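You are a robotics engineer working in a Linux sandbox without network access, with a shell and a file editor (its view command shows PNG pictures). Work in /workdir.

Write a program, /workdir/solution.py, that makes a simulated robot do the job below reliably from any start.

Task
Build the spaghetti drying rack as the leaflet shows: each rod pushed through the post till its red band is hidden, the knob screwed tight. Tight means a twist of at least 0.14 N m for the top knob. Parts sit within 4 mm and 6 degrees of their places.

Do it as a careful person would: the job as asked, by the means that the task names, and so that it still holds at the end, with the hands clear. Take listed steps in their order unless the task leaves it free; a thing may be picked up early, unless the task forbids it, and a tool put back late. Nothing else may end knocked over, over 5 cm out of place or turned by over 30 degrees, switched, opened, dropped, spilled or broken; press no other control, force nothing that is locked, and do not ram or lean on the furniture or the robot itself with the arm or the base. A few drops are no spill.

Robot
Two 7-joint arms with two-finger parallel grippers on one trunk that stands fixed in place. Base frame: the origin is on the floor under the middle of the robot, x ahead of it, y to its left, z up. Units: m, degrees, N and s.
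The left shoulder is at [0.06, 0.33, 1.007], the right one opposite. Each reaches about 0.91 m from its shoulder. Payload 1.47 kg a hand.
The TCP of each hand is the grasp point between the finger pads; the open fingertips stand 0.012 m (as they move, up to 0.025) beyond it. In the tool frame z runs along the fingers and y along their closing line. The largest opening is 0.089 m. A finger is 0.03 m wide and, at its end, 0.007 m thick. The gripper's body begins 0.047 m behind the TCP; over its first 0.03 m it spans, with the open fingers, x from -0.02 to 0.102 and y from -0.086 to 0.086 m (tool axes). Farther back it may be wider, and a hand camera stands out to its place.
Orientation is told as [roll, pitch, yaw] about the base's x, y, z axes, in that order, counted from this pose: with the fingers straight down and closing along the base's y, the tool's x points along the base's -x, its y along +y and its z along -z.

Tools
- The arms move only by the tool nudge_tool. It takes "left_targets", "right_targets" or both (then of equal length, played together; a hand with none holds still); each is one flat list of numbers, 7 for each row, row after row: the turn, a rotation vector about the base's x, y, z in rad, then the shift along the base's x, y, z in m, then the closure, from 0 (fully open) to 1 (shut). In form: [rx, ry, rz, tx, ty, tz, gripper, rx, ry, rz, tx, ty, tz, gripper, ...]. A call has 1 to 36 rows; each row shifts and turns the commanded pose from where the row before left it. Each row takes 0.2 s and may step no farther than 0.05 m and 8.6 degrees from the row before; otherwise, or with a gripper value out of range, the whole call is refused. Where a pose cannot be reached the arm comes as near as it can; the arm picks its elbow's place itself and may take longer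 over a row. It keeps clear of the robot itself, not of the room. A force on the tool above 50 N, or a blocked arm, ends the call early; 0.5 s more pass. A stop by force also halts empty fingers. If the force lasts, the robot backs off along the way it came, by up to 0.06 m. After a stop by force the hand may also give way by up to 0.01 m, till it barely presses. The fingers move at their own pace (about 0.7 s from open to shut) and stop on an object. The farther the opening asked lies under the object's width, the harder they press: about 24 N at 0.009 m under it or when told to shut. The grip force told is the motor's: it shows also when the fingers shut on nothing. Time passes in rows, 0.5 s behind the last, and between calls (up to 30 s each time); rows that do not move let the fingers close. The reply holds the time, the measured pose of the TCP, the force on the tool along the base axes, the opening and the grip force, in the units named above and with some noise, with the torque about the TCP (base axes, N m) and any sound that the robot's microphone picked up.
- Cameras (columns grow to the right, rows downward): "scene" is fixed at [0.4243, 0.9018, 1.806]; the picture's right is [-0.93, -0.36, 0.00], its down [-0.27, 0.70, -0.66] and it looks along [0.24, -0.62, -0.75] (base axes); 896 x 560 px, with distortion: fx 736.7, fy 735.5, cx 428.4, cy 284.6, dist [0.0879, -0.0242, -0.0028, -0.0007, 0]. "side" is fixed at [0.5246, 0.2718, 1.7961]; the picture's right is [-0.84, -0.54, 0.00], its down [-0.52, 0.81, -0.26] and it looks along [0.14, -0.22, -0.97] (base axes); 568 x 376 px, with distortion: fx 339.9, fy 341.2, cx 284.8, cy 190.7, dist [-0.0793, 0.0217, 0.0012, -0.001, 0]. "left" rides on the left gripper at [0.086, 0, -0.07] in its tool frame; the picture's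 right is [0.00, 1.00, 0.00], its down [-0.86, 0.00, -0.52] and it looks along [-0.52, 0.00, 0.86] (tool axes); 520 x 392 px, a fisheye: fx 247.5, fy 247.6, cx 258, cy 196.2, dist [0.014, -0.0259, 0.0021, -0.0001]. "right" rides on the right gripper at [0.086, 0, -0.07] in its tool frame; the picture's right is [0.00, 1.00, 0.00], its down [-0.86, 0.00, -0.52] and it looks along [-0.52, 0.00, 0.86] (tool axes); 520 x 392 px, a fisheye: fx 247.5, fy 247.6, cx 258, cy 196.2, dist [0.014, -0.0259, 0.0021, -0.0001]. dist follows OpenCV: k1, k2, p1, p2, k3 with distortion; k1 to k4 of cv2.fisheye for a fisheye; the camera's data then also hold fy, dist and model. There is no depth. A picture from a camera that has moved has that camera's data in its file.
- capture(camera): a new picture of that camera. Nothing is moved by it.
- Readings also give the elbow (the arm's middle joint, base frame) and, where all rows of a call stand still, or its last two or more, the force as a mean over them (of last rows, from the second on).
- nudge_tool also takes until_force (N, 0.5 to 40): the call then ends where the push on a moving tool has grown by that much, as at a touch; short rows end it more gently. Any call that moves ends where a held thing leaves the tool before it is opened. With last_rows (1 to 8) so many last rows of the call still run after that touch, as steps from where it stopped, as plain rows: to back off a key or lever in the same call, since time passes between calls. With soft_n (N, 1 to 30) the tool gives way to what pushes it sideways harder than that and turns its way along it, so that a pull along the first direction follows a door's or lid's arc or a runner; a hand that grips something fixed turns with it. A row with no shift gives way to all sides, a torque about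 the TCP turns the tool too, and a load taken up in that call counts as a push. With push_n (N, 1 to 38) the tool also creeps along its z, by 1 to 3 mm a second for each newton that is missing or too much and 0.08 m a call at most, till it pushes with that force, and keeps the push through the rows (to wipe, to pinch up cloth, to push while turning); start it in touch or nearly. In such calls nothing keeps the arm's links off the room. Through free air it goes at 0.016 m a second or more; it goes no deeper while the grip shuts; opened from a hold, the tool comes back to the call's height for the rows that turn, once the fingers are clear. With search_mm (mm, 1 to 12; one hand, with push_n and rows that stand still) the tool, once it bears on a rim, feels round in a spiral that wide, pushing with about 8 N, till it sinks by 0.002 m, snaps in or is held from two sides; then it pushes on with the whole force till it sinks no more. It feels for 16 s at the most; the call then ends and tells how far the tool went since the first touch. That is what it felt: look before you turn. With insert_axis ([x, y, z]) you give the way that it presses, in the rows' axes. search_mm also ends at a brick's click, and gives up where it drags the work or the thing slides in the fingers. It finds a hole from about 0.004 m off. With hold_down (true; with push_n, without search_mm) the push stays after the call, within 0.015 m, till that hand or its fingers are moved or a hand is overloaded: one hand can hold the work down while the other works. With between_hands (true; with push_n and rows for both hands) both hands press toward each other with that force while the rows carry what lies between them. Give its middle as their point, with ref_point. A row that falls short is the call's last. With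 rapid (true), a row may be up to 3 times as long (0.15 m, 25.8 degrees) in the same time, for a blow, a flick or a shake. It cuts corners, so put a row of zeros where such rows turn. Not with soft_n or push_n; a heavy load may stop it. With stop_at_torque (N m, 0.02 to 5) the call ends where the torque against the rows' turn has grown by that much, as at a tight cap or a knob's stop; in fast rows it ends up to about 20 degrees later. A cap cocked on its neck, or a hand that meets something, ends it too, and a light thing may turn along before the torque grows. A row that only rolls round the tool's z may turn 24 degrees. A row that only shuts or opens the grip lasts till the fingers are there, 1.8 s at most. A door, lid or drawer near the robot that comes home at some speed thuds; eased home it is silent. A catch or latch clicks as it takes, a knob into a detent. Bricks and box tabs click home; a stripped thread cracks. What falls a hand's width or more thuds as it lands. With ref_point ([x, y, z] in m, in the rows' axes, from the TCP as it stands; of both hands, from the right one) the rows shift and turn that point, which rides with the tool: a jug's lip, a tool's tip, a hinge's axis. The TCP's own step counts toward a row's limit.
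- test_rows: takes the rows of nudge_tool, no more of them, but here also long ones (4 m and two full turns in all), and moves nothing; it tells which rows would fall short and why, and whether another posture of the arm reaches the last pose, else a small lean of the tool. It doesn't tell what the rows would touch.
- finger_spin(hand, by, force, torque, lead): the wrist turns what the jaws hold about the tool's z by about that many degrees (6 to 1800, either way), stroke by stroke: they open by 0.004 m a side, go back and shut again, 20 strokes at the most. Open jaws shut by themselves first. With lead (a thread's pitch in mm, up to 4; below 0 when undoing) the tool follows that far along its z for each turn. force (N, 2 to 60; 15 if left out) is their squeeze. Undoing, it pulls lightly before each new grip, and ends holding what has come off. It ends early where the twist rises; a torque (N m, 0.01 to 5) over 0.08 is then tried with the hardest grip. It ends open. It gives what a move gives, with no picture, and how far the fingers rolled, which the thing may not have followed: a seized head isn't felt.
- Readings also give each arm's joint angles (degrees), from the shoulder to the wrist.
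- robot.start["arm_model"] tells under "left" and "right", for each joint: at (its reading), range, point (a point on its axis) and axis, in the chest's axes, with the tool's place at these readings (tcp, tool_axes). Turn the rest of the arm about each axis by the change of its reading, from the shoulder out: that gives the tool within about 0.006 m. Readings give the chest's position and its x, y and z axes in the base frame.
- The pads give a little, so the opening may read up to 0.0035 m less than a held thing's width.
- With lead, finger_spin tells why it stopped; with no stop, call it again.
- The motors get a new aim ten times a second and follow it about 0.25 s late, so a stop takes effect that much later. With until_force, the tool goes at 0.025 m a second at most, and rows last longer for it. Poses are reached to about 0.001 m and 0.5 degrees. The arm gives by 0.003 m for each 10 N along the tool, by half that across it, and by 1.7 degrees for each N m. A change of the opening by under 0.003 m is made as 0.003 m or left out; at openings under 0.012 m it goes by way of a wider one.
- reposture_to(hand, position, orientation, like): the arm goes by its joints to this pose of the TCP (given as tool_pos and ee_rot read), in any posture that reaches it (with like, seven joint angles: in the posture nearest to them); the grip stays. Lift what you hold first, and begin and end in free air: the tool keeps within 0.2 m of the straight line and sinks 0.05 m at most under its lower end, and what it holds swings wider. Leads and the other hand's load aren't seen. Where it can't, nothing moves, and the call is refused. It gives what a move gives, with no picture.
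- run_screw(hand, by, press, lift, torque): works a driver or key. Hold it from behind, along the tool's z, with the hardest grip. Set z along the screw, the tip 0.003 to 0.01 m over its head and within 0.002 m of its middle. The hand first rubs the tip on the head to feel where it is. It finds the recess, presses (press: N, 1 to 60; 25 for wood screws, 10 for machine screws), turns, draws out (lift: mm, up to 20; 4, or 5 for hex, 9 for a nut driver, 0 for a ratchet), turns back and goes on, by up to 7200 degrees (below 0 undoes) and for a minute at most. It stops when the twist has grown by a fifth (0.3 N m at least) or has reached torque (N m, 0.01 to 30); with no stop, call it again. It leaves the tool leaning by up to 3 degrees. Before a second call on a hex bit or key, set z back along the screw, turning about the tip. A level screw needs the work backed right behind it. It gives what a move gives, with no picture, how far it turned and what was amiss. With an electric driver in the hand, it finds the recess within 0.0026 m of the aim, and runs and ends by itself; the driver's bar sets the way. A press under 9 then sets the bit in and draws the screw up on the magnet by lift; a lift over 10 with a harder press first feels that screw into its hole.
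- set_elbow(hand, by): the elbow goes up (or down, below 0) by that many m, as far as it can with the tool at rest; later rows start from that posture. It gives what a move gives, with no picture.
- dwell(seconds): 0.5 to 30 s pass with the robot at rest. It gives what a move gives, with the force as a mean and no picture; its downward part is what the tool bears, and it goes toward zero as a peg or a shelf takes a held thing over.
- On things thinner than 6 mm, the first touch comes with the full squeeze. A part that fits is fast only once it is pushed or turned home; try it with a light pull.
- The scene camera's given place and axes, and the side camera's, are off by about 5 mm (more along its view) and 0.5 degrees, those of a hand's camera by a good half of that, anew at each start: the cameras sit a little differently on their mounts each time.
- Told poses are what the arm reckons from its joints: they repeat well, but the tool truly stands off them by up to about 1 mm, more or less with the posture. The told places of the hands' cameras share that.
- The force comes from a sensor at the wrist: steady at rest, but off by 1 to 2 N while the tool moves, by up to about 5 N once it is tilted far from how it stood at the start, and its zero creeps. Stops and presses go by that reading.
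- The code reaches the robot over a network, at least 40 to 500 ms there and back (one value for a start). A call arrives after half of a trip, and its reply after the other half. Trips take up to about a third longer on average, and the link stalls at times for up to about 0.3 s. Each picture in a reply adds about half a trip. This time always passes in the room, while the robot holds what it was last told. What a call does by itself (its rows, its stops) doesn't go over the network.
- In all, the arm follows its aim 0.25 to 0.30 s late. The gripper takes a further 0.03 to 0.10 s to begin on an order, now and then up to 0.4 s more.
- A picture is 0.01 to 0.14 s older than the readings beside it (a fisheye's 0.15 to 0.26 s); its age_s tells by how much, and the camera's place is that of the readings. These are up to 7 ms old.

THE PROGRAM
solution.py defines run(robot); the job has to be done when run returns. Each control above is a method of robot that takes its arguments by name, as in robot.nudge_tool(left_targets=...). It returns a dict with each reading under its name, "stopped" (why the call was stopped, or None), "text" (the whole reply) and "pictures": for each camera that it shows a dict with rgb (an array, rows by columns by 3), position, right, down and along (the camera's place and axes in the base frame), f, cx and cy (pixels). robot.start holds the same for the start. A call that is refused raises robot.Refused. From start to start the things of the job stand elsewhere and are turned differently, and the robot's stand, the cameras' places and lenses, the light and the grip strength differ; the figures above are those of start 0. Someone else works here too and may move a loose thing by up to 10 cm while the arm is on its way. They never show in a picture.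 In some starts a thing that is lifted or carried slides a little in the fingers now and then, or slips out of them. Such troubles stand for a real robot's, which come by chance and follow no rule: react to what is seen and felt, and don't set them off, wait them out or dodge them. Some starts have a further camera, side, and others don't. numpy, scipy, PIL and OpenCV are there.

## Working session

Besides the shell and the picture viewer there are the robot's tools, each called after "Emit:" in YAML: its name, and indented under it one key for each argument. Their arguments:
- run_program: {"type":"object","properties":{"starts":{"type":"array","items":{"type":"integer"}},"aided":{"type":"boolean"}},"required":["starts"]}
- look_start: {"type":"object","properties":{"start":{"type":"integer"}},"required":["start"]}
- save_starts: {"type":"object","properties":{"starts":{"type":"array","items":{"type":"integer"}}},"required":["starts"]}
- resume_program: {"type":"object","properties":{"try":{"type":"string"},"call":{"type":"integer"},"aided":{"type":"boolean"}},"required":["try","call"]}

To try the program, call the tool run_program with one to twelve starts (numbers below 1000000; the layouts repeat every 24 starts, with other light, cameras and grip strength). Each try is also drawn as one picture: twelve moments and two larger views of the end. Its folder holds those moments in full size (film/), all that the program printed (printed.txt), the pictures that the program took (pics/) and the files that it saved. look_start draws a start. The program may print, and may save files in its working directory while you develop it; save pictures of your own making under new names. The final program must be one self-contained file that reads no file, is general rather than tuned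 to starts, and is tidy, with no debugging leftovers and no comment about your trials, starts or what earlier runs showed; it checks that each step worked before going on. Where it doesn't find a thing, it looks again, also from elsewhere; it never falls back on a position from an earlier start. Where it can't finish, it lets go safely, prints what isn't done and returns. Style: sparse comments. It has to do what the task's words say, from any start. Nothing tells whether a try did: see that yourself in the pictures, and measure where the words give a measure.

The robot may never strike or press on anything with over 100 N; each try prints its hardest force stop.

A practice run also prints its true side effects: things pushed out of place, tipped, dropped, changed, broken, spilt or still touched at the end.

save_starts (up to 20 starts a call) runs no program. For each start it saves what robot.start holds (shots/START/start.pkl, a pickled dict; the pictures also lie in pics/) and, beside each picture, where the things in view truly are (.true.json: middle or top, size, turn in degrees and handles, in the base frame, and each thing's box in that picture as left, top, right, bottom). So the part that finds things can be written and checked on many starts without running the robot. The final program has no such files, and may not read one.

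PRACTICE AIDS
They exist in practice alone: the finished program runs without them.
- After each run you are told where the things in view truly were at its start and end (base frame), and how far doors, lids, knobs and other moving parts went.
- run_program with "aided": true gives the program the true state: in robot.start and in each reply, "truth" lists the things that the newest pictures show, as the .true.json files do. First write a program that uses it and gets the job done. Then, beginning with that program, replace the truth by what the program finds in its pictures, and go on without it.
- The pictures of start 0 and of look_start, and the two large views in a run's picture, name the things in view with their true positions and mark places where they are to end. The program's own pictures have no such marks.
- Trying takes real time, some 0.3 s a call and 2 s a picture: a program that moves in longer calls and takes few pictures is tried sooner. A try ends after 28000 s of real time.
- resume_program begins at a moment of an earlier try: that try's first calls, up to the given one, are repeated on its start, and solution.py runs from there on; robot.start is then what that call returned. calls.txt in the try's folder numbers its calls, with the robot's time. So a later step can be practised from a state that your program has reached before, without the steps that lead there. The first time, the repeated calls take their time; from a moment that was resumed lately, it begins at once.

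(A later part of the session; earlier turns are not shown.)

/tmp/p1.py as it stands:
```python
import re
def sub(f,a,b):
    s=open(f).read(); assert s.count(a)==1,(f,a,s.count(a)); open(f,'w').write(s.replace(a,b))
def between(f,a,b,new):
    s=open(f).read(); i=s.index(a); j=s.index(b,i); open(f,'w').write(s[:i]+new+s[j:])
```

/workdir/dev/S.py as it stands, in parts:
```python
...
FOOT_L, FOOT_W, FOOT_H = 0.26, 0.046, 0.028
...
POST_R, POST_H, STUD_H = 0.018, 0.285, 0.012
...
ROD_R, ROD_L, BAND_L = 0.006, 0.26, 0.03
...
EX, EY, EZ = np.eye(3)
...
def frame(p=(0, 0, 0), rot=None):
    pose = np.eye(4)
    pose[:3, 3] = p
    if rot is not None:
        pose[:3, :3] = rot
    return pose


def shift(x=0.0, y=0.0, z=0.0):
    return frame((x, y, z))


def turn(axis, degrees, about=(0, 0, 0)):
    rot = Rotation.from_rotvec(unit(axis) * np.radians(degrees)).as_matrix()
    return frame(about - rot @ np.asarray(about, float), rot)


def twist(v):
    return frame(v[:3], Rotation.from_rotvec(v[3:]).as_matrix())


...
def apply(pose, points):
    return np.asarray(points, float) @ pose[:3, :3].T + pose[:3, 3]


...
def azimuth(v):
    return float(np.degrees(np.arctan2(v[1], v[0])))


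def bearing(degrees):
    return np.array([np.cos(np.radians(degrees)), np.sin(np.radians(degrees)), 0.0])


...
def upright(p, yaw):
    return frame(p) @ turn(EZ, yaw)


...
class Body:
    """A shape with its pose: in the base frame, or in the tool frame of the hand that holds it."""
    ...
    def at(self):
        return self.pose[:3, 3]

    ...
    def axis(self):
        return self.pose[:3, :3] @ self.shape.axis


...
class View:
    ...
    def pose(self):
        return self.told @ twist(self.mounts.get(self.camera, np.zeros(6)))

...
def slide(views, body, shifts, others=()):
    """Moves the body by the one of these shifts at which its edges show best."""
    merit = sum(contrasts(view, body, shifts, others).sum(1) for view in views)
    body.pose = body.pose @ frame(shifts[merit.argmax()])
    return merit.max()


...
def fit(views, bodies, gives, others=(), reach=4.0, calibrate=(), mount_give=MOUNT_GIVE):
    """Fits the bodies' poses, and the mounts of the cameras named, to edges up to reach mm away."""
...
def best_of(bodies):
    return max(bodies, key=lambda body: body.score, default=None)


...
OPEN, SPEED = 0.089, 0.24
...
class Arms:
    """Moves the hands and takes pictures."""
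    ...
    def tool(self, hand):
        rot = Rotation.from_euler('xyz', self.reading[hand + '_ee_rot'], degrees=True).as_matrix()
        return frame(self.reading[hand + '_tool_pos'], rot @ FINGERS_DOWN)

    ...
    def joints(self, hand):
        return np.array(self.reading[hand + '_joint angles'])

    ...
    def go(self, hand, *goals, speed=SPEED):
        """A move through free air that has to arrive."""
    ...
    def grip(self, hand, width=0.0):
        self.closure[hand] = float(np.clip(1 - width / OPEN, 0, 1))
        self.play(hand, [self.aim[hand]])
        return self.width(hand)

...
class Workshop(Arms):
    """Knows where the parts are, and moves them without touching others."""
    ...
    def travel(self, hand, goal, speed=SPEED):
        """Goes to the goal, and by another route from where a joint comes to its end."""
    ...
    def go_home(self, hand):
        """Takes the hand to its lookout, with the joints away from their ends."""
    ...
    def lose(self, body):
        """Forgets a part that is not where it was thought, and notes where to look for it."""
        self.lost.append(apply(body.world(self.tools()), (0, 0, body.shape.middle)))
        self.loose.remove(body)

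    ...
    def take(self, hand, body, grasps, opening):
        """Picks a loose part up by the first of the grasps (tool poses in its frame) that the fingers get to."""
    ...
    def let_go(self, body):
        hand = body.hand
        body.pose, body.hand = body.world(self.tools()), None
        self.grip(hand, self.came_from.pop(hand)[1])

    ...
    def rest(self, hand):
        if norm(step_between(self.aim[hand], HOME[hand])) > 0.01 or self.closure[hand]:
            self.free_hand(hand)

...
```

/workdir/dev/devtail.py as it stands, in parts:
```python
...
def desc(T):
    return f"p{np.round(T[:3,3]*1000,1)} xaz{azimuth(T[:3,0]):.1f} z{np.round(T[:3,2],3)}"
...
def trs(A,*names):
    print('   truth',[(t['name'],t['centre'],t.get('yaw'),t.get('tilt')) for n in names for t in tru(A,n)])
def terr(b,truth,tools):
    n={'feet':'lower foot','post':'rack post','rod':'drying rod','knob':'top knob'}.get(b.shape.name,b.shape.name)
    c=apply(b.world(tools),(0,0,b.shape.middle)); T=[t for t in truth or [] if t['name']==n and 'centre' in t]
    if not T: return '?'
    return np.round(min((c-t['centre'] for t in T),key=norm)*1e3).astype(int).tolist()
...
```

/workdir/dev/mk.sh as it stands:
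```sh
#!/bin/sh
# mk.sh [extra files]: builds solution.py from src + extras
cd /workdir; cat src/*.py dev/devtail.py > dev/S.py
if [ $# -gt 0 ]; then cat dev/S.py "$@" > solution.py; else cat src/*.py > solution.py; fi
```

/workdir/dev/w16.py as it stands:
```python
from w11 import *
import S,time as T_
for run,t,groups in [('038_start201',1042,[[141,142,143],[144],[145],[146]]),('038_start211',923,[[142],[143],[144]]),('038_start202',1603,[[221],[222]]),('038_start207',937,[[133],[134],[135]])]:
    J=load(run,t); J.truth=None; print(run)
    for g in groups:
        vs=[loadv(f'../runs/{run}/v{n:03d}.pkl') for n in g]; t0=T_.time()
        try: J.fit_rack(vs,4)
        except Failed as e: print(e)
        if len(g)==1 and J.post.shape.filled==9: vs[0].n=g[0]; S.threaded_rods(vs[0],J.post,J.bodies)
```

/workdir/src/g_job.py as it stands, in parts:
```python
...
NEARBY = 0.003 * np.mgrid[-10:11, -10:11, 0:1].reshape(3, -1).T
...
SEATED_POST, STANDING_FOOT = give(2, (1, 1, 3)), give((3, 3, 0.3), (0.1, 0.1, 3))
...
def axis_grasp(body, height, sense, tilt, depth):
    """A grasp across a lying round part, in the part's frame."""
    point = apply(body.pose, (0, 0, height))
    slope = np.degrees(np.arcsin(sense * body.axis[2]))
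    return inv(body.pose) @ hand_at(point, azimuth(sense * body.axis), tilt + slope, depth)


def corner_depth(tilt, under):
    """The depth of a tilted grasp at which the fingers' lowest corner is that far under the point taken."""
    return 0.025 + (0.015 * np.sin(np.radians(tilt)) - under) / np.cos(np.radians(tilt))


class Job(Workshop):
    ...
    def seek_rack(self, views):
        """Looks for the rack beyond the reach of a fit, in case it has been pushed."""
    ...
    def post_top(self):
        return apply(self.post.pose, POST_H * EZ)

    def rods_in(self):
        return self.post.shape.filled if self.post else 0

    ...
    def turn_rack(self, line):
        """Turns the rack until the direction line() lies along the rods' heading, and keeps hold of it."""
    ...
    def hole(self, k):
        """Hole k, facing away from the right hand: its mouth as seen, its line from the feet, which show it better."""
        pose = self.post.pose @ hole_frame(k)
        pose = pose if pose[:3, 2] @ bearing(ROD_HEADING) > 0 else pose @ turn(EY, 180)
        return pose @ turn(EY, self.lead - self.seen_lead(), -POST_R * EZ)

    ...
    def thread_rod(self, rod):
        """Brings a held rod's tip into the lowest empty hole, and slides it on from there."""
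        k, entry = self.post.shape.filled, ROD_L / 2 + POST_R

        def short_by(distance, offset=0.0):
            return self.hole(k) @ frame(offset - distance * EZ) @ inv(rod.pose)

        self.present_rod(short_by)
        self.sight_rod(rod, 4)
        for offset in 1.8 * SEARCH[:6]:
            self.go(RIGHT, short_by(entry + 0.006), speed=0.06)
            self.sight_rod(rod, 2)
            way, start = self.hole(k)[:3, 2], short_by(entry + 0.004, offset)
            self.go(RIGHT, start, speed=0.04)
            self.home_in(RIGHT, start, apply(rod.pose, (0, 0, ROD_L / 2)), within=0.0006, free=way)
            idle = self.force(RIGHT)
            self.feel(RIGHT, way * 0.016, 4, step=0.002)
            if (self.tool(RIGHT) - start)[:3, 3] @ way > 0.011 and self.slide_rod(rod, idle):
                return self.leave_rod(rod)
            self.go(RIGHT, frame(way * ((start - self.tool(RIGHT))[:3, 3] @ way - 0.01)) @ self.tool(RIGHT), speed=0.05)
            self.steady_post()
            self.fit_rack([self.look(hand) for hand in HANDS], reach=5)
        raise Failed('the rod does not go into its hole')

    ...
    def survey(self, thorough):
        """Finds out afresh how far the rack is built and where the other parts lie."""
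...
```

View /workdir/dev/v/a.png

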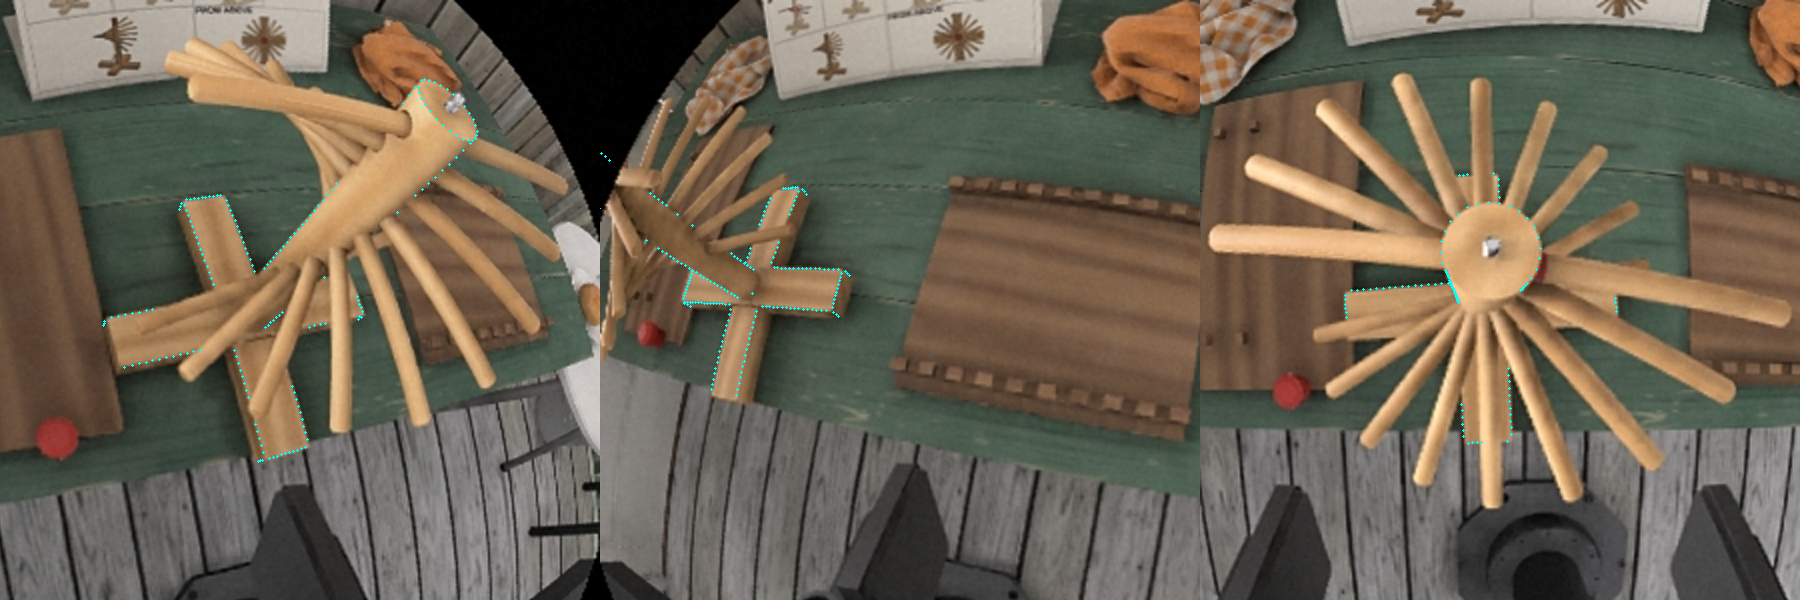

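```bash
cd /workdir; cat > /tmp/e4.py <<'E'
exec(open('/tmp/p1.py').read())
g='src/g_job.py'
between(g,"    def seek_rack(self","    def post_top(self","""    def seek_rack(self, views):
        \"\"\"Looks for the rack beyond the reach of a fit, in case it has been pushed or leans.\"\"\"
        base = Body(self.base.shape, self.base.pose)
        slide(views, base, NEARBY, [self.post])
        fit(views, [base], [STANDING_FOOT], [self.post], reach=4)
        if base.score > max(0.6, self.base.score + 0.15):
            seat = upright(base.at + FOOT_H * EZ, azimuth(self.post.pose[:3, 0]))
            lean = twist(np.r_[0, 0, 0, np.cross(EZ, apply(inv(seat), self.post_top())) / POST_H])
            posts = [Body(self.post.shape, pose) for pose in (seat, seat @ lean)]
            for post in posts:
                fit(views, [post], [SEATED_POST], [base], reach=4)
            for body, found in ((self.base, base), (self.post, best_of(posts + [self.post]))):
                body.pose, body.score = found.pose, found.score

""")
E
python3 /tmp/e4.py; awk 'length>120' src/*.py; sh dev/mk.sh dev/empty.py; cd dev; python3 w16.py | sed -e 's/  */ /g' | cut -c1-170 | head -22
```

```text
038_start201
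 seek 0.42->0.69 [-0.7 18.2 -0.1] 0.57->0.80 [-5. 15. 1.2]
 v0 rack 0.69 [ -0.2 -17.8 -0.2]mm [-0. -0.1 0.3]deg err ?; 0.80 [ 3.6 -15.9 0.9]mm [-3.1 -0.6 -0.2]deg err ?; tilt 2.4
 v0 rack 0.92 [0.4 1.1 0. ]mm [-0. -0. 0.3]deg err ?; 0.88 [0. 0.1 0.5]mm [0.3 0.2 0.3]deg err ?; tilt 2.1
 v144 rods 0.2 0.2 -1.1 -1.5 0.3 -0.9 0.2 1.5 6.6
 v0 rack 0.88 [-0.1 -0.1 -0. ]mm [-0. 0. 0.1]deg err ?; 0.55 [ 0.1 -0.1 0.3]mm [ 0.1 -0.1 0.1]deg err ?; tilt 2.0
 v145 rods 0.2 0.2 -1.3 -1.8 -0.1 -1.4 -0.3 0.1 6.9
 v0 rack 0.88 [1.2 0.1 0. ]mm [-0. -0. -0.1]deg err ?; 0.32 [1.2 0.1 0. ]mm [ 0. 0. -0.1]deg err ?; tilt 2.1
 v146 rods 0.4 -0.1 -0.8 -1.5 0.3 -1.2 -0.2 1.3 6.7
038_start211
 v0 rack 0.62 [ 1.5 0.3 -0. ]mm [-0. 0. 0.1]deg err ?; 0.74 [-0.3 0. 0.1]mm [ 0.3 -0.1 0.1]deg err ?; tilt 0.5
 v142 rods -0.8 -0.9 -0.4 0.6 0.5 0.9 -0.1 0.2 2.1
 v0 rack 0.84 [4.9 5.3 0. ]mm [-0. 0. -0.5]deg err ?; 0.83 [-0.3 0. 0.2]mm [ 0.3 -0.1 -0.5]deg err ?; tilt 0.6
 v143 rods -0.1 0.3 0.6 2.0 1.6 1.7 0.4 0.2 1.1
 seek 0.25->0.83 [ 8. 0.5 -0. ] 0.33->0.37 [ 7.1 -0.2 -2.4]
 v0 rack 0.83 [-7.9 -1.7 0. ]mm [-0. 0. -0.4]deg err ?; 0.37 [-7.9 -1.7 0.1]mm [ 0. 0. -0.4]deg err ?; tilt 0.7
 v144 rods -0.1 -0.7 -1.0 -0.3 -0.0 0.5 -0.6 0.2 2.1
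038_start202
 seek 0.34->0.93 [-10.4 -7.6 0. ] 0.82->0.87 [-1.5 -5.1 -0.2]
 v0 rack 0.93 [-11.9 -0.8 -0. ]mm [ 0. 0. -0.2]deg err ?; 0.87 [-4.7 -3.7 0.2]mm [-0.8 1. -2.1]deg err ?; tilt 0.1
 v0 rack 0.94 [-0.4 -0.1 0. ]mm [ 0. -0. -0.1]deg err ?; 0.83 [-0.6 0.2 0.5]mm [-0. 0.1 0.2]deg err ?; tilt 0.1
038_start207
```

```bash
cd /workdir; cat > dev/x34.py <<'E'
_pr=Job.push_rod; _st=dict(n=0,hide=False,force=1); _parts=Workshop.parts; _cf=Arms.can_follow; _pre=Job.present_rod
def parts(self,kind):
    r=_parts(self,kind)
    if kind is Rod and _st['hide']:
        _st['hide']=False; r=[b for b in r if all(norm((b.at-p)[:2])>.006 for p in _st['others'])]; print('  cand',[desc(b.pose) for b in r])
    return r
Workshop.parts=parts
def pr(self):
    if not _st['n']:
        _st['n']=1
        rods=sorted(self.parts(Rod),key=lambda r:-r.at[1]); a,b=rods[:2]; _st['others']=[r.at for r in rods[2:]]
        for r in (a,b):
            if r.axis@bearing(20)<0: r.pose=r.pose@turn(EY,180)
        d=a.at-b.at; place=frame(-d*.53+.016*EZ)@a.pose
        self.take(RIGHT,a,[axis_grasp(a,-0.05,1,50,corner_depth(50,.004))],.02)
        self.go(RIGHT,place@inv(a.pose),speed=.05); self.let_go(a); self.go(RIGHT,shift(z=.06)@self.aim[RIGHT]); self.lose(a); self.go_home(RIGHT); self.grip(RIGHT,OPEN)
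        self.survey(False); trs(self,'drying rod')
    _st['hide']=True
    return _pr(self)
Job.push_rod=pr
def pre(self,short_by):
    _pre(self,short_by)
    if _st['force']:
        _st['force']=0; k=self.post.shape.filled; print('  FORCED',self.joints(RIGHT))
        self.rest(LEFT); self.go_home(RIGHT); self.turn_rack(lambda: self.hole(k)[:3, 2]); self.travel(RIGHT, short_by(ROD_L/2+POST_R+.03)); print('  joints',self.joints(RIGHT))
Job.present_rod=pre
_ns2=Job.next_step
def ns2(self):
    r=_ns2(self)
    return (None,None) if self.rods_in()>=2 else r
Job.next_step=ns2
E
python3 - <<'E'
exec(open('/tmp/p1.py').read())
sub('/workdir/src/g_job.py',"""            self.go(RIGHT, frame(way * ((start - self.tool(RIGHT))[:3, 3] @ way - 0.01)) @ self.tool(RIGHT), speed=0.05)
""","""            inside = (self.tool(RIGHT) - start)[:3, 3] @ way
            self.go(RIGHT, frame(-way * (inside + 0.01)) @ self.tool(RIGHT), speed=0.05)
""")
E
awk 'length>120' src/*.py; sh dev/mk.sh dev/x34.py
```

```text
(no output)
```

Emit:
run_program:
  starts: [133,154]
  aided: true

```text
start 133: the program ran to its end; ended at 544 s after 355 calls; force stops 0; side effects: none; picture: runs/041_start133/film.png
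truly, at the start (base frame, m): lower foot middle [0.732, 0.181, 0.754], turned -94.0 degrees; upper foot middle [0.788, 0.399, 0.762], turned 16.0 degrees; rack post middle [0.701, 0.521, 0.766], turned -90.0 degrees; drying rod middle [0.718, -0.002, 0.766], turned 3.0 degrees; drying rod middle [0.719, -0.031, 0.766], turned 3.0 degrees; drying rod middle [0.721, -0.06, 0.766], turned 3.0 degrees; drying rod middle [0.722, -0.089, 0.766], turned 3.0 degrees; drying rod middle [0.724, -0.119, 0.766], turned 3.0 degrees; drying rod middle [0.725, -0.146, 0.766], turned 3.0 degrees; drying rod middle [0.727, -0.175, 0.766], turned 3.0 degrees; drying rod middle [0.728, -0.206, 0.766], turned 3.0 degrees; drying rod middle [0.73, -0.233, 0.766], turned 3.0 degrees; top knob middle [0.54, 0.41, 0.766], turned -80.0 degrees; tumbler middle [0.416, -0.664, 0.674], turned 180.0 degrees
truly, at the end (base frame, m): lower foot middle [0.608, 0.19, 0.754], turned 140.0 degrees; upper foot middle [0.608, 0.19, 0.754], turned -130.0 degrees; rack post middle [0.608, 0.19, 0.903], turned 138.0 degrees; drying rod middle [0.608, 0.19, 0.866], turned 57.0 degrees; drying rod middle [0.608, 0.19, 0.887], turned 80.0 degrees; drying rod middle [0.721, -0.059, 0.766], turned 3.0 degrees; drying rod middle [0.722, -0.088, 0.766], turned 3.0 degrees; drying rod middle [0.724, -0.119, 0.766], turned 3.0 degrees; drying rod middle [0.725, -0.146, 0.766], turned 3.0 degrees; drying rod middle [0.727, -0.175, 0.766], turned 3.0 degrees; drying rod middle [0.728, -0.206, 0.766], turned 3.0 degrees; drying rod middle [0.729, -0.233, 0.766], turned 3.0 degrees; top knob middle [0.54, 0.41, 0.766], turned -80.0 degrees; post board middle [0.7, 0.47, 0.751], turned -90.0 degrees; rod board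 middle [0.724, -0.118, 0.753], turned -87.0 degrees
The rack is built and the knob is tight.

start 154: the program ran to its end; ended at 1235 s after 835 calls; force stops 0; side effects: none; picture: runs/041_start154/film.png
truly, at the start (base frame, m): lower foot middle [0.732, 0.002, 0.754], turned -90.0 degrees; upper foot middle [0.732, 0.225, 0.762], turned 0.0 degrees; rack post middle [0.701, 0.321, 0.766], turned -90.0 degrees; drying rod middle [0.638, -0.217, 0.766], turned 11.0 degrees; drying rod middle [0.644, -0.245, 0.766], turned 11.0 degrees; drying rod middle [0.649, -0.274, 0.766], turned 11.0 degrees; drying rod middle [0.655, -0.302, 0.766], turned 11.0 degrees; drying rod middle [0.661, -0.332, 0.766], turned 11.0 degrees; drying rod middle [0.667, -0.359, 0.766], turned 11.0 degrees; drying rod middle [0.672, -0.387, 0.766], turned 11.0 degrees; drying rod middle [0.678, -0.417, 0.766], turned 11.0 degrees; drying rod middle [0.684, -0.444, 0.766], turned 11.0 degrees; top knob middle [0.567, 0.27, 0.766], turned -83.0 degrees; rod board middle [0.661, -0.331, 0.753], turned -79.0 degrees
truly, at the end (base frame, m): lower foot middle [0.587, 0.031, 0.754], turned 164.0 degrees; upper foot middle [0.587, 0.031, 0.754], turned -106.0 degrees; rack post middle [0.587, 0.031, 0.904], turned 163.0 degrees; drying rod middle [0.647, -0.229, 0.772], turned 12.0 degrees; drying rod middle [0.645, -0.245, 0.766], turned 12.0 degrees; drying rod middle [0.649, -0.273, 0.766], turned 11.0 degrees; drying rod middle [0.655, -0.302, 0.766], turned 11.0 degrees; drying rod middle [0.661, -0.332, 0.766], turned 11.0 degrees; drying rod middle [0.667, -0.359, 0.766], turned 11.0 degrees; drying rod middle [0.672, -0.387, 0.766], turned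 11.0 degrees; drying rod middle [0.678, -0.417, 0.766], turned 11.0 degrees; drying rod middle [0.684, -0.444, 0.766], turned 11.0 degrees; top knob middle [0.567, 0.27, 0.766], turned -83.0 degrees; rod board middle [0.661, -0.331, 0.753], turned -79.0 degrees; post board middle [0.7, 0.27, 0.751], turned -90.0 degrees
Not done: rod 1 and what follows it.
```

```bash
cd /workdir; for s in 133 154; do n=$(grep -n "STEP rod 1" runs/041_start$s/log.txt | head -1 | cut -d: -f1); sed -n "$n,\$p" runs/041_start$s/log.txt | grep -vE " rack |spin|refit|hold rod" | sed -e 's/mm \[/ [/g' -e 's/deg / /g' -e 's/  */ /g' -e 's/\[ /[/g' -e 's/ \]/]/g' -e "s/'drying rod', //g" | cut -c1-200 | head -70; done
```

```text
STEP rod 1 216.0 call 95
 feel right 30 went 30.2 False F[-0.2 0. 0.4]
 band -88
 v39 survey [('fee', 0.95, [2, 0, -1]), ('pos', 0.86, [2, -1, -1]), ('rod', 0.75, [0, 0, 0]), ('kno', 0.81, [1, -1, 0])] rods 9
 truth [([0.719, -0.017, 0.772], 3.0, 11), ([0.72, -0.03, 0.766], 3.0, 9), ([0.721, -0.059, 0.766], 3.0, 9), ([0.722, -0.088, 0.766], 3.0, 9), ([0.724, -0.119, 0.766], 3.0, 8), ([0.725, -0.146, 0.766]
 cand ['p[720.3 -30.4 766.1] xaz92.8 z[0.999 0.049 -0.]', 'p[719.6 -16.9 772.4] xaz92.9 z[0.999 0.05 -0.005]']
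 bring rod [0.72 -0.017 0.772] 3
 feel left 60 went 60.6 False F[-0.5 0. -0.1]
 feel right 30 went 30.7 False F[0. 0.5 0.4]
Trouble with rod 1: the fingers missed the rod.
 feel right 60 went 60.0 False F[-0.1 0.1 0.2]
 band 0
 v53 survey [('fee', 0.95, [2, -1, -1]), ('pos', 0.87, [2, -1, -1]), ('kno', 0.83, [1, -1, 0])] rods 9
STEP rod 1 351.1 call 167
 cand ['p[720.5 -30.1 766.2] xaz92.8 z[0.999 0.048 -0.001]', 'p[722.3 5.4 772.2] xaz100.7 z[0.983 0.185 -0.003]']
 feel right 30 went 30.4 False F[0.3 0.3 0.3]
 FORCED [-157.6 -53.4 150.1 88.3 -88.3 -79.1 47.1]
 feel left 60 went 60.8 False F[-0.5 0. 0.3]
 repose right False [-167, 7, 169, 75, -175, -70, 171] [-167, 7, 169, 75, -175, -70, 171]
 joints [-25.3 58.4 43.3 83. -145.8 -45.4 71.5]
 feel right 16 went 16.6 False F[0.4 -0.3 0.2]
 lead -1.5 seen -0.4
 feel right 120 went 121.0 False F[0.3 -0.5 0.5]
 feel right 15 went 14.5 False F[0.4 -0.2 -0.1]
 band 0
 repose right True [-98, -28, 53, 80, -125, -85, 137] [-128, 45, 153, 116, -31, 64, 18]
STEP rod 2 461.7 call 222
 cand ['p[720.5 -30.1 766.2] xaz92.8 z[0.999 0.048 -0.001]']
 feel right 30 went 28.5 False F[-0.1 0.5 2.7]
 feel right 16 went 14.6 False F[0. -0.5 0.2]
 lead -1.5 seen -0.3
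 feel right 121 went 120.9 False F[-0.3 -0.3 0.]
 feel right 17 went 16.9 False F[-0.8 0.2 -0.1]
 band 0
 repose right True [-167, 7, 169, 75, -175, -70, 171] [-128, 45, 153, 116, -31, 65, 18]
STEP rod 3 530.3 call 261
 feel left 60 went 60.8 False F[-0.7 -0.1 -0.1]
real 739
STEP rod 1 254.8 call 106
 feel right 30 went 30.4 False F[-0.1 -0.8 -0.1]
 repose right True [85, -20, -53, 77, 150, -74, -164] [31, -40, -17, 117, -16, 59, 7]
 band 0
 v39 survey [('fee', 0.95, [0, 1, -1]), ('pos', 0.84, [0, 0, -1]), ('rod', 0.78, [-1, 0, 0]), ('kno', 0.79, [1, 1, 0])] rods 9
 truth [([0.641, -0.232, 0.772], 12.0, 11), ([0.644, -0.245, 0.766], 11.0, 9), ([0.649, -0.273, 0.766], 11.0, 9), ([0.655, -0.302, 0.766], 11.0, 9), ([0.661, -0.332, 0.766], 11.0, 9), ([0.667, -0.359,
 cand ['p[643.1 -244.9 765.6] xaz101.3 z[0.981 0.196 -0.002]', 'p[640.1 -231.4 772.4] xaz101.4 z[0.98 0.197 -0.001]']
 bring rod [0.64 -0.231 0.772] 11
 feel left 60 went 60.2 False F[-0.1 -0.2 0.2]
 feel right 30 went 29.8 False F[-0.2 -0.5 0.5]
Trouble with rod 1: the fingers missed the rod.
 feel right 60 went 59.7 False F[-0.1 -0.5 0.1]
 band 0
 v52 survey [('fee', 0.95, [0, 1, -1]), ('pos', 0.84, [0, 0, -1]), ('rod', 0.79, [-1, 0, 1]), ('kno', 0.77, [1, 0, 0])] rods 9
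STEP rod 1 390.0 call 176
 cand ['p[643.3 -245.6 765.7] xaz101.4 z[0.98 0.198 -0.]', 'p[646.6 -229.4 772.5] xaz101.9 z[0.979 0.206 -0.005]']
 bring rod [0.647 -0.229 0.773] 12
 feel left 60 went 59.6 False F[0.4 -0.3 -0.2]
 feel right 30 went 29.8 False F[0. -0.8 0.2]
Trouble with rod 1: the fingers missed the rod.
 feel right 60 went 58.8 False F[-0.3 -0.9 0.3]
 band 0
 v65 survey [('fee', 0.96, [0, 1, -1]), ('pos', 0.84, [0, 0, -1]), ('kno', 0.8, [1, 1, 0])] rods 9
STEP rod 1 479.1 call 221
 cand ['p[643.3 -245.6 766.] xaz101.4 z[0.98 0.197 -0.002]', 'p[646.6 -229.5 772.3] xaz101.9 z[0.979 0.206 -0.003]']
 bring rod [0.647 -0.23 0.772] 12
 feel left 60 went 60.0 False F[0.2 -0.3 0.]
 feel right 30 went 30.0 False F[-0.3 -0.8 0.1]
Trouble with rod 1: the fingers missed the rod.
 feel right 60 went 60.6 False F[-0.4 -1.1 0.]
 band 0
 v78 survey [('fee', 0.95, [0, 1, -1]), ('pos', 0.84, [0, 0, -2]), ('kno', 0.79, [1, 1, 0])] rods 9
STEP rod 1 570.8 call 264
 cand ['p[643.3 -245.7 766.2] xaz101.4 z[0.98 0.197 -0.005]', 'p[646.6 -229.6 772.4] xaz101.9 z[0.978 0.207 -0.005]']
 bring rod [0.647 -0.23 0.772] 12
 feel left 60 went 59.8 False F[0.1 -0.1 -0.1]
 feel right 30 went 30.9 False F[-0.7 -0.6 0.]
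Trouble with rod 1: the fingers missed the rod.
 feel right 60 went 59.7 False F[-0.8 -0.8 0.3]
 band 0
 v91 survey [('fee', 0.95, [0, 1, -1]), ('pos', 0.85, [0, 0, -1]), ('kno', 0.78, [1, 0, 0])] rods 9
STEP rod 1 664.6 call 308
 cand ['p[643.3 -245.5 766.] xaz101.4 z[0.98 0.197 -0.004]', 'p[646.5 -229.5 772.3] xaz101.9 z[0.978 0.206 -0.003]']
 bring rod [0.647 -0.229 0.772] 12
 feel left 60 went 59.4 False F[0.5 -0.7 0.2]
 feel right 30 went 29.7 False F[-1.1 -0.6 0.]
Trouble with rod 1: the fingers missed the rod.
 feel right 60 went 59.3 False F[-1.1 -0.6 -0.2]
 band 0
 v104 survey [('fee', 0.95, [0, 1, -1]), ('pos', 0.84, [0, 0, -1]), ('kno', 0.77, [1, 0, 0])] rods 9
STEP rod 1 761.7 call 352
 cand ['p[643.3 -245.6 766.] xaz101.4 z[0.98 0.197 -0.004]', 'p[646.6 -229.5 772.1] xaz101.9 z[0.978 0.206 -0.003]']
 bring rod [0.643 -0.246 0.766] 11
 feel left 60 went 59.2 False F[0.3 0.1 -0.1]
 feel right 30 went 30.4 False F[-1.3 -0.6 0.7]
Trouble with rod 1: the fingers missed the rod.
 feel right 60 went 59.8 False F[-1.3 -0.6 0.2]
 band 0
 v117 survey [('fee', 0.94, [0, 1, -1]), ('pos', 0.82, [1, 0, -2]), ('kno', 0.76, [1, 0, 0])] rods 9
STEP rod 1 854.9 call 395
 cand ['p[646.5 -229.5 772.4] xaz101.9 z[0.978 0.206 -0.004]', 'p[643.3 -245.5 766.1] xaz101.4 z[0.98 0.197 -0.005]']
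 bring rod [0.646 -0.23 0.772] 12
 feel left 60 went 60.2 False F[0.6 -0.2 0.1]
 feel right 30 went 30.2 False F[-1.4 -1.2 1.2]
Trouble with rod 1: the fingers missed the rod.
 feel right 60 went 59.0 False F[-1.1 -1.1 0.4]
 band 0
 v130 survey [('fee', 0.95, [0, 1, -1]), ('pos', 0.84, [0, 0, -1]), ('kno', 0.79, [1, 0, 0])] rods 9
STEP rod 1 945.6 call 438
 cand ['p[643.3 -245.7 766.3] xaz101.3 z[0.981 0.196 -0.003]', 'p[646.4 -229.6 772.4] xaz101.9 z[0.978 0.206 -0.003]']
```

```bash
cd /workdir && wc -l src/*.py && grep -n "def " src/f_work.py src/g_job.py
```

```text
   109 src/a_geom.py
   272 src/b_shapes.py
   205 src/c_fit.py
   255 src/d_find.py
   187 src/e_arm.py
   438 src/f_work.py
   888 src/g_job.py
  2354 total
src/f_work.py:13:def other_hand(hand):
src/f_work.py:17:def between(a, b):
src/f_work.py:24:def at_height(pose, z):
src/f_work.py:28:def tilt_of(pose):
src/f_work.py:32:def rolls(body, pose):
src/f_work.py:37:def resting_give(body):
src/f_work.py:49:    def __init__(self, robot):
src/f_work.py:55:    def bodies(self):
src/f_work.py:58:    def parts(self, kind):
src/f_work.py:61:    def gaps(self, hand, pose, width=None, ignore=()):
src/f_work.py:70:    def clearance(self, hand, pose, width=None, ignore=()):
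src/f_work.py:73:    def fits(self, hand, pose, width, ignore=()):
src/f_work.py:81:    def reaches(self, hand, *poses):
src/f_work.py:84:    def routes(self, hand, start, goal):
src/f_work.py:102:    def is_free(self, hand, poses, room, floor=0.0):
src/f_work.py:108:    def find_route(self, hand, goal):
src/f_work.py:121:    def travel(self, hand, goal, speed=SPEED):
src/f_work.py:131:    def approach(self, hand, goal):
src/f_work.py:142:    def withdraw(self, hand):
src/f_work.py:152:    def go_home(self, hand):
src/f_work.py:165:    def relax(self, hand):
src/f_work.py:174:    def close_views(self, hand, point, count, depth=0.14, sides=SIDES):
src/f_work.py:188:    def find_loose(self, views, shapes):
src/f_work.py:197:    def lose(self, body):
src/f_work.py:202:    def calibrate(self):
src/f_work.py:227:    def first_look(self):
src/f_work.py:243:    def room(self, ignore=()):
src/f_work.py:252:    def spots(self, body, radius, near, offsets=((0, 0, 0),), from_edge=0.045):
src/f_work.py:264:    def refit(self, views, body):
src/f_work.py:272:    def check_hold(self, body, views=None):
src/f_work.py:287:    def can_take(self, hand, body, grasp, opening):
src/f_work.py:294:    def reach_down(self, hand, body, grasp, opening):
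src/f_work.py:311:    def take(self, hand, body, grasps, opening):
src/f_work.py:325:    def let_go(self, body):
src/f_work.py:330:    def ferry(self, knob, place):
src/f_work.py:335:        def has_room(arc):
src/f_work.py:351:    def put(self, body, place):
src/f_work.py:367:    def can_put(self, hand, body, pose, opening):
src/f_work.py:370:    def carry(self, body, options, first=LEFT):
src/f_work.py:384:    def draw_near(self, body):
src/f_work.py:408:    def make_way(self, hand):
src/f_work.py:411:    def rest(self, hand):
src/f_work.py:415:    def free_hand(self, hand):
src/f_work.py:429:    def put_back(self, body):
src/g_job.py:17:def facing(place, held, heading):
src/g_job.py:23:def foot_grasps(foot, offsets=(0.045, 0.07, 0.09)):
src/g_job.py:30:def knob_hold(middle, heading, tilt):
src/g_job.py:34:def axis_grasp(body, height, sense, tilt, depth):
src/g_job.py:41:def corner_depth(tilt, under):
src/g_job.py:47:    def __init__(self, robot):
src/g_job.py:54:    def part(self, kind):
src/g_job.py:59:    def add(self, body):
src/g_job.py:65:    def fit_rack(self, views, reach=3):
src/g_job.py:80:    def seen_lead(self):
src/g_job.py:84:    def seek_rack(self, views):
src/g_job.py:98:    def post_top(self):
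src/g_job.py:101:    def rods_in(self):
src/g_job.py:104:    def choose_site(self, movable=(LowerFoot, Knob)):
src/g_job.py:120:    def handy(self, point):
src/g_job.py:125:    def tipping_place(self, knob):
src/g_job.py:135:    def waiting_places(self, knob):
src/g_job.py:142:    def knob_moves(self, knob):
src/g_job.py:161:    def knob_grasp(self, knob):
src/g_job.py:165:    def ready_knob(self):
src/g_job.py:186:    def bring(self, body, grasps, opening, hand, wanted):
src/g_job.py:200:    def lay_lower_foot(self):
src/g_job.py:215:    def lower_in(self, body, seat, depth, point, sight):
src/g_job.py:219:        def short():
src/g_job.py:237:    def upper_foot_grasp(self, foot):
src/g_job.py:240:    def cross_upper_foot(self):
src/g_job.py:249:        def seat():
src/g_job.py:252:        def sight():
src/g_job.py:268:    def see_cross(self, views):
src/g_job.py:275:    def turn_cross(self, degrees):
src/g_job.py:291:    def post_grasp(self, post):
src/g_job.py:295:    def stand_post(self):
src/g_job.py:309:        def seat():
src/g_job.py:312:        def both_views():
src/g_job.py:315:        def sight():
src/g_job.py:341:    def see_post(self, views):
src/g_job.py:349:    def over_post(self, heading, height):
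src/g_job.py:352:    def grip_height(self):
src/g_job.py:356:    def hold_post(self, heading):
src/g_job.py:368:    def spin_rack(self, degrees, lift=0.0):
src/g_job.py:388:    def turn_rack(self, line):
src/g_job.py:405:    def hole(self, k):
src/g_job.py:411:    def steady_post(self):
src/g_job.py:418:    def rod_grasps(self, rod):
src/g_job.py:429:    def rod_grasp(self, rod):
src/g_job.py:432:    def push_rod(self):
src/g_job.py:444:    def free_rod(self, rods):
src/g_job.py:455:    def shove(self, rod):
src/g_job.py:469:    def sight_rod(self, rod, reach):
src/g_job.py:474:    def raise_rod(self, onward):
src/g_job.py:483:    def present_rod(self, short_by):
src/g_job.py:500:    def thread_rod(self, rod):
src/g_job.py:504:        def short_by(distance, offset=0.0):
src/g_job.py:525:    def slide_rod(self, rod, idle):
src/g_job.py:530:        def left():
src/g_job.py:533:        def push(short):
src/g_job.py:558:    def leave_rod(self, rod):
src/g_job.py:576:    def see_rod(self, views):
src/g_job.py:586:    def measure_rods(self):
src/g_job.py:600:    def centre_rod(self, k, attempt):
src/g_job.py:605:        def end_grasp(sense, back=0.0):
src/g_job.py:608:        def awkward(hand, sense):
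src/g_job.py:641:    def centre_rods(self):
src/g_job.py:653:    def side_view(self):
src/g_job.py:657:    def way_to_stud(self, knob):
src/g_job.py:666:    def set_knob(self):
src/g_job.py:690:    def foot_end(self, arm):
src/g_job.py:694:    def foot_hold(self):
src/g_job.py:703:    def turn_for_hold(self):
src/g_job.py:711:    def hold_feet(self):
src/g_job.py:726:    def tighten_knob(self):
src/g_job.py:752:    def see_knob(self, views):
src/g_job.py:760:    def survey(self, thorough):
src/g_job.py:791:    def sees_rack(self, views):
src/g_job.py:798:    def find_rack(self, views):
src/g_job.py:816:    def prepare(self):
src/g_job.py:823:    def leaflet_step(self):
src/g_job.py:838:    def next_step(self):
src/g_job.py:847:    def clear_hands(self):
src/g_job.py:854:    def build(self):
src/g_job.py:876:def run(robot):
```

```bash
cd /workdir && cat /tmp/p1.py; cat dev/mk.sh; cat dev/x34.py; cat dev/w14.py; cat dev/w11.py
```

```text
import re
def sub(f,a,b):
    s=open(f).read(); assert s.count(a)==1,(f,a,s.count(a)); open(f,'w').write(s.replace(a,b))
def between(f,a,b,new):
    s=open(f).read(); i=s.index(a); j=s.index(b,i); open(f,'w').write(s[:i]+new+s[j:])
#!/bin/sh
# mk.sh [extra files]: builds solution.py from src + extras
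cd /workdir; cat src/*.py dev/devtail.py > dev/S.py
if [ $# -gt 0 ]; then cat dev/S.py "$@" > solution.py; else cat src/*.py > solution.py; fi
_pr=Job.push_rod; _st=dict(n=0,hide=False,force=1); _parts=Workshop.parts; _cf=Arms.can_follow; _pre=Job.present_rod
def parts(self,kind):
    r=_parts(self,kind)
    if kind is Rod and _st['hide']:
        _st['hide']=False; r=[b for b in r if all(norm((b.at-p)[:2])>.006 for p in _st['others'])]; print('  cand',[desc(b.pose) for b in r])
    return r
Workshop.parts=parts
def pr(self):
    if not _st['n']:
        _st['n']=1
        rods=sorted(self.parts(Rod),key=lambda r:-r.at[1]); a,b=rods[:2]; _st['others']=[r.at for r in rods[2:]]
        for r in (a,b):
            if r.axis@bearing(20)<0: r.pose=r.pose@turn(EY,180)
        d=a.at-b.at; place=frame(-d*.53+.016*EZ)@a.pose
        self.take(RIGHT,a,[axis_grasp(a,-0.05,1,50,corner_depth(50,.004))],.02)
        self.go(RIGHT,place@inv(a.pose),speed=.05); self.let_go(a); self.go(RIGHT,shift(z=.06)@self.aim[RIGHT]); self.lose(a); self.go_home(RIGHT); self.grip(RIGHT,OPEN)
        self.survey(False); trs(self,'drying rod')
    _st['hide']=True
    return _pr(self)
Job.push_rod=pr
def pre(self,short_by):
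    _pre(self,short_by)
    if _st['force']:
        _st['force']=0; k=self.post.shape.filled; print('  FORCED',self.joints(RIGHT))
        self.rest(LEFT); self.go_home(RIGHT); self.turn_rack(lambda: self.hole(k)[:3, 2]); self.travel(RIGHT, short_by(ROD_L/2+POST_R+.03)); print('  joints',self.joints(RIGHT))
Job.present_rod=pre
_ns2=Job.next_step
def ns2(self):
    r=_ns2(self)
    return (None,None) if self.rods_in()>=2 else r
Job.next_step=ns2
from w11 import *
import time as T_
J=load('038_start205',1076)
for h in HANDS:
    J.reading[h+'_tool_pos']=HOME[h][:3,3]; J.reading[h+'_ee_rot']=Rotation.from_matrix(HOME[h][:3,:3]@FINGERS_DOWN).as_euler('xyz',degrees=True)
for rod in J.parts(Rod):
    t=T_.time(); print(desc(rod.pose),J.rod_grasp(rod) is not None)
    print([(offset,tilt,sense,hand) for offset in (0, -0.05, 0.05, -0.1, 0.1, -0.12, 0.12) for tilt in (0, 30, 50) for sense in (1, -1) for hand in HANDS if J.can_take(hand,rod,axis_grasp(rod, offset, sense, tilt, corner_depth(tilt, 0.0035)),.019)],T_.time()-t)
    for side in (0, 0.003, -0.003):
        grasp = axis_grasp(rod, -ROD_L / 2 - 0.022, 1, 0, tip_reach(0) - 0.001) @ shift(y=side)
        poses = [frame(way * rod.axis) @ rod.pose @ grasp for way in (0, 0.025, 0.05)]
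        print(side,[round(J.clearance(RIGHT, pose, 0.001, [rod]),4) for pose in poses],J.reaches(RIGHT,*poses),desc(poses[0]))
print(tip_reach(0))
from S import *
import S
class Rob:
    Refused=KeyError
def load(run,t):
    r=Rob(); st=f'../runs/{run}/s{t}.pkl'; r.start=dict(pickle.load(open(st,'rb'))['start']); return restore(r,st)
if __name__=='__main__':
    J=load('038_start201',1042)
    vs=[loadv(f'../runs/038_start201/v{n}.pkl') for n in (131,135,141,144)]
    cv2.imwrite('v/a.png',np.hstack([draw(v,[J.base,J.post],None,sc=1) for v in vs[:4]]))
    print(desc(J.base.pose),desc(J.post.pose))
    J0=load('038_start201',933); print(desc(J0.base.pose),desc(J0.post.pose))
    for v in vs:
        best=[]
        for dx,dy,a in product((-.012,0,.012),(-.012,0,.012),(-8,0,8)):
            b=Body(J.base.shape,shift(dx,dy)@J.base.pose@turn(EZ,a)); fit([v],[b],[STANDING_FOOT*3],[J.post],reach=8); best.append((round(b.score,2),desc(b.pose)))
        print(v.camera,max(best))
```

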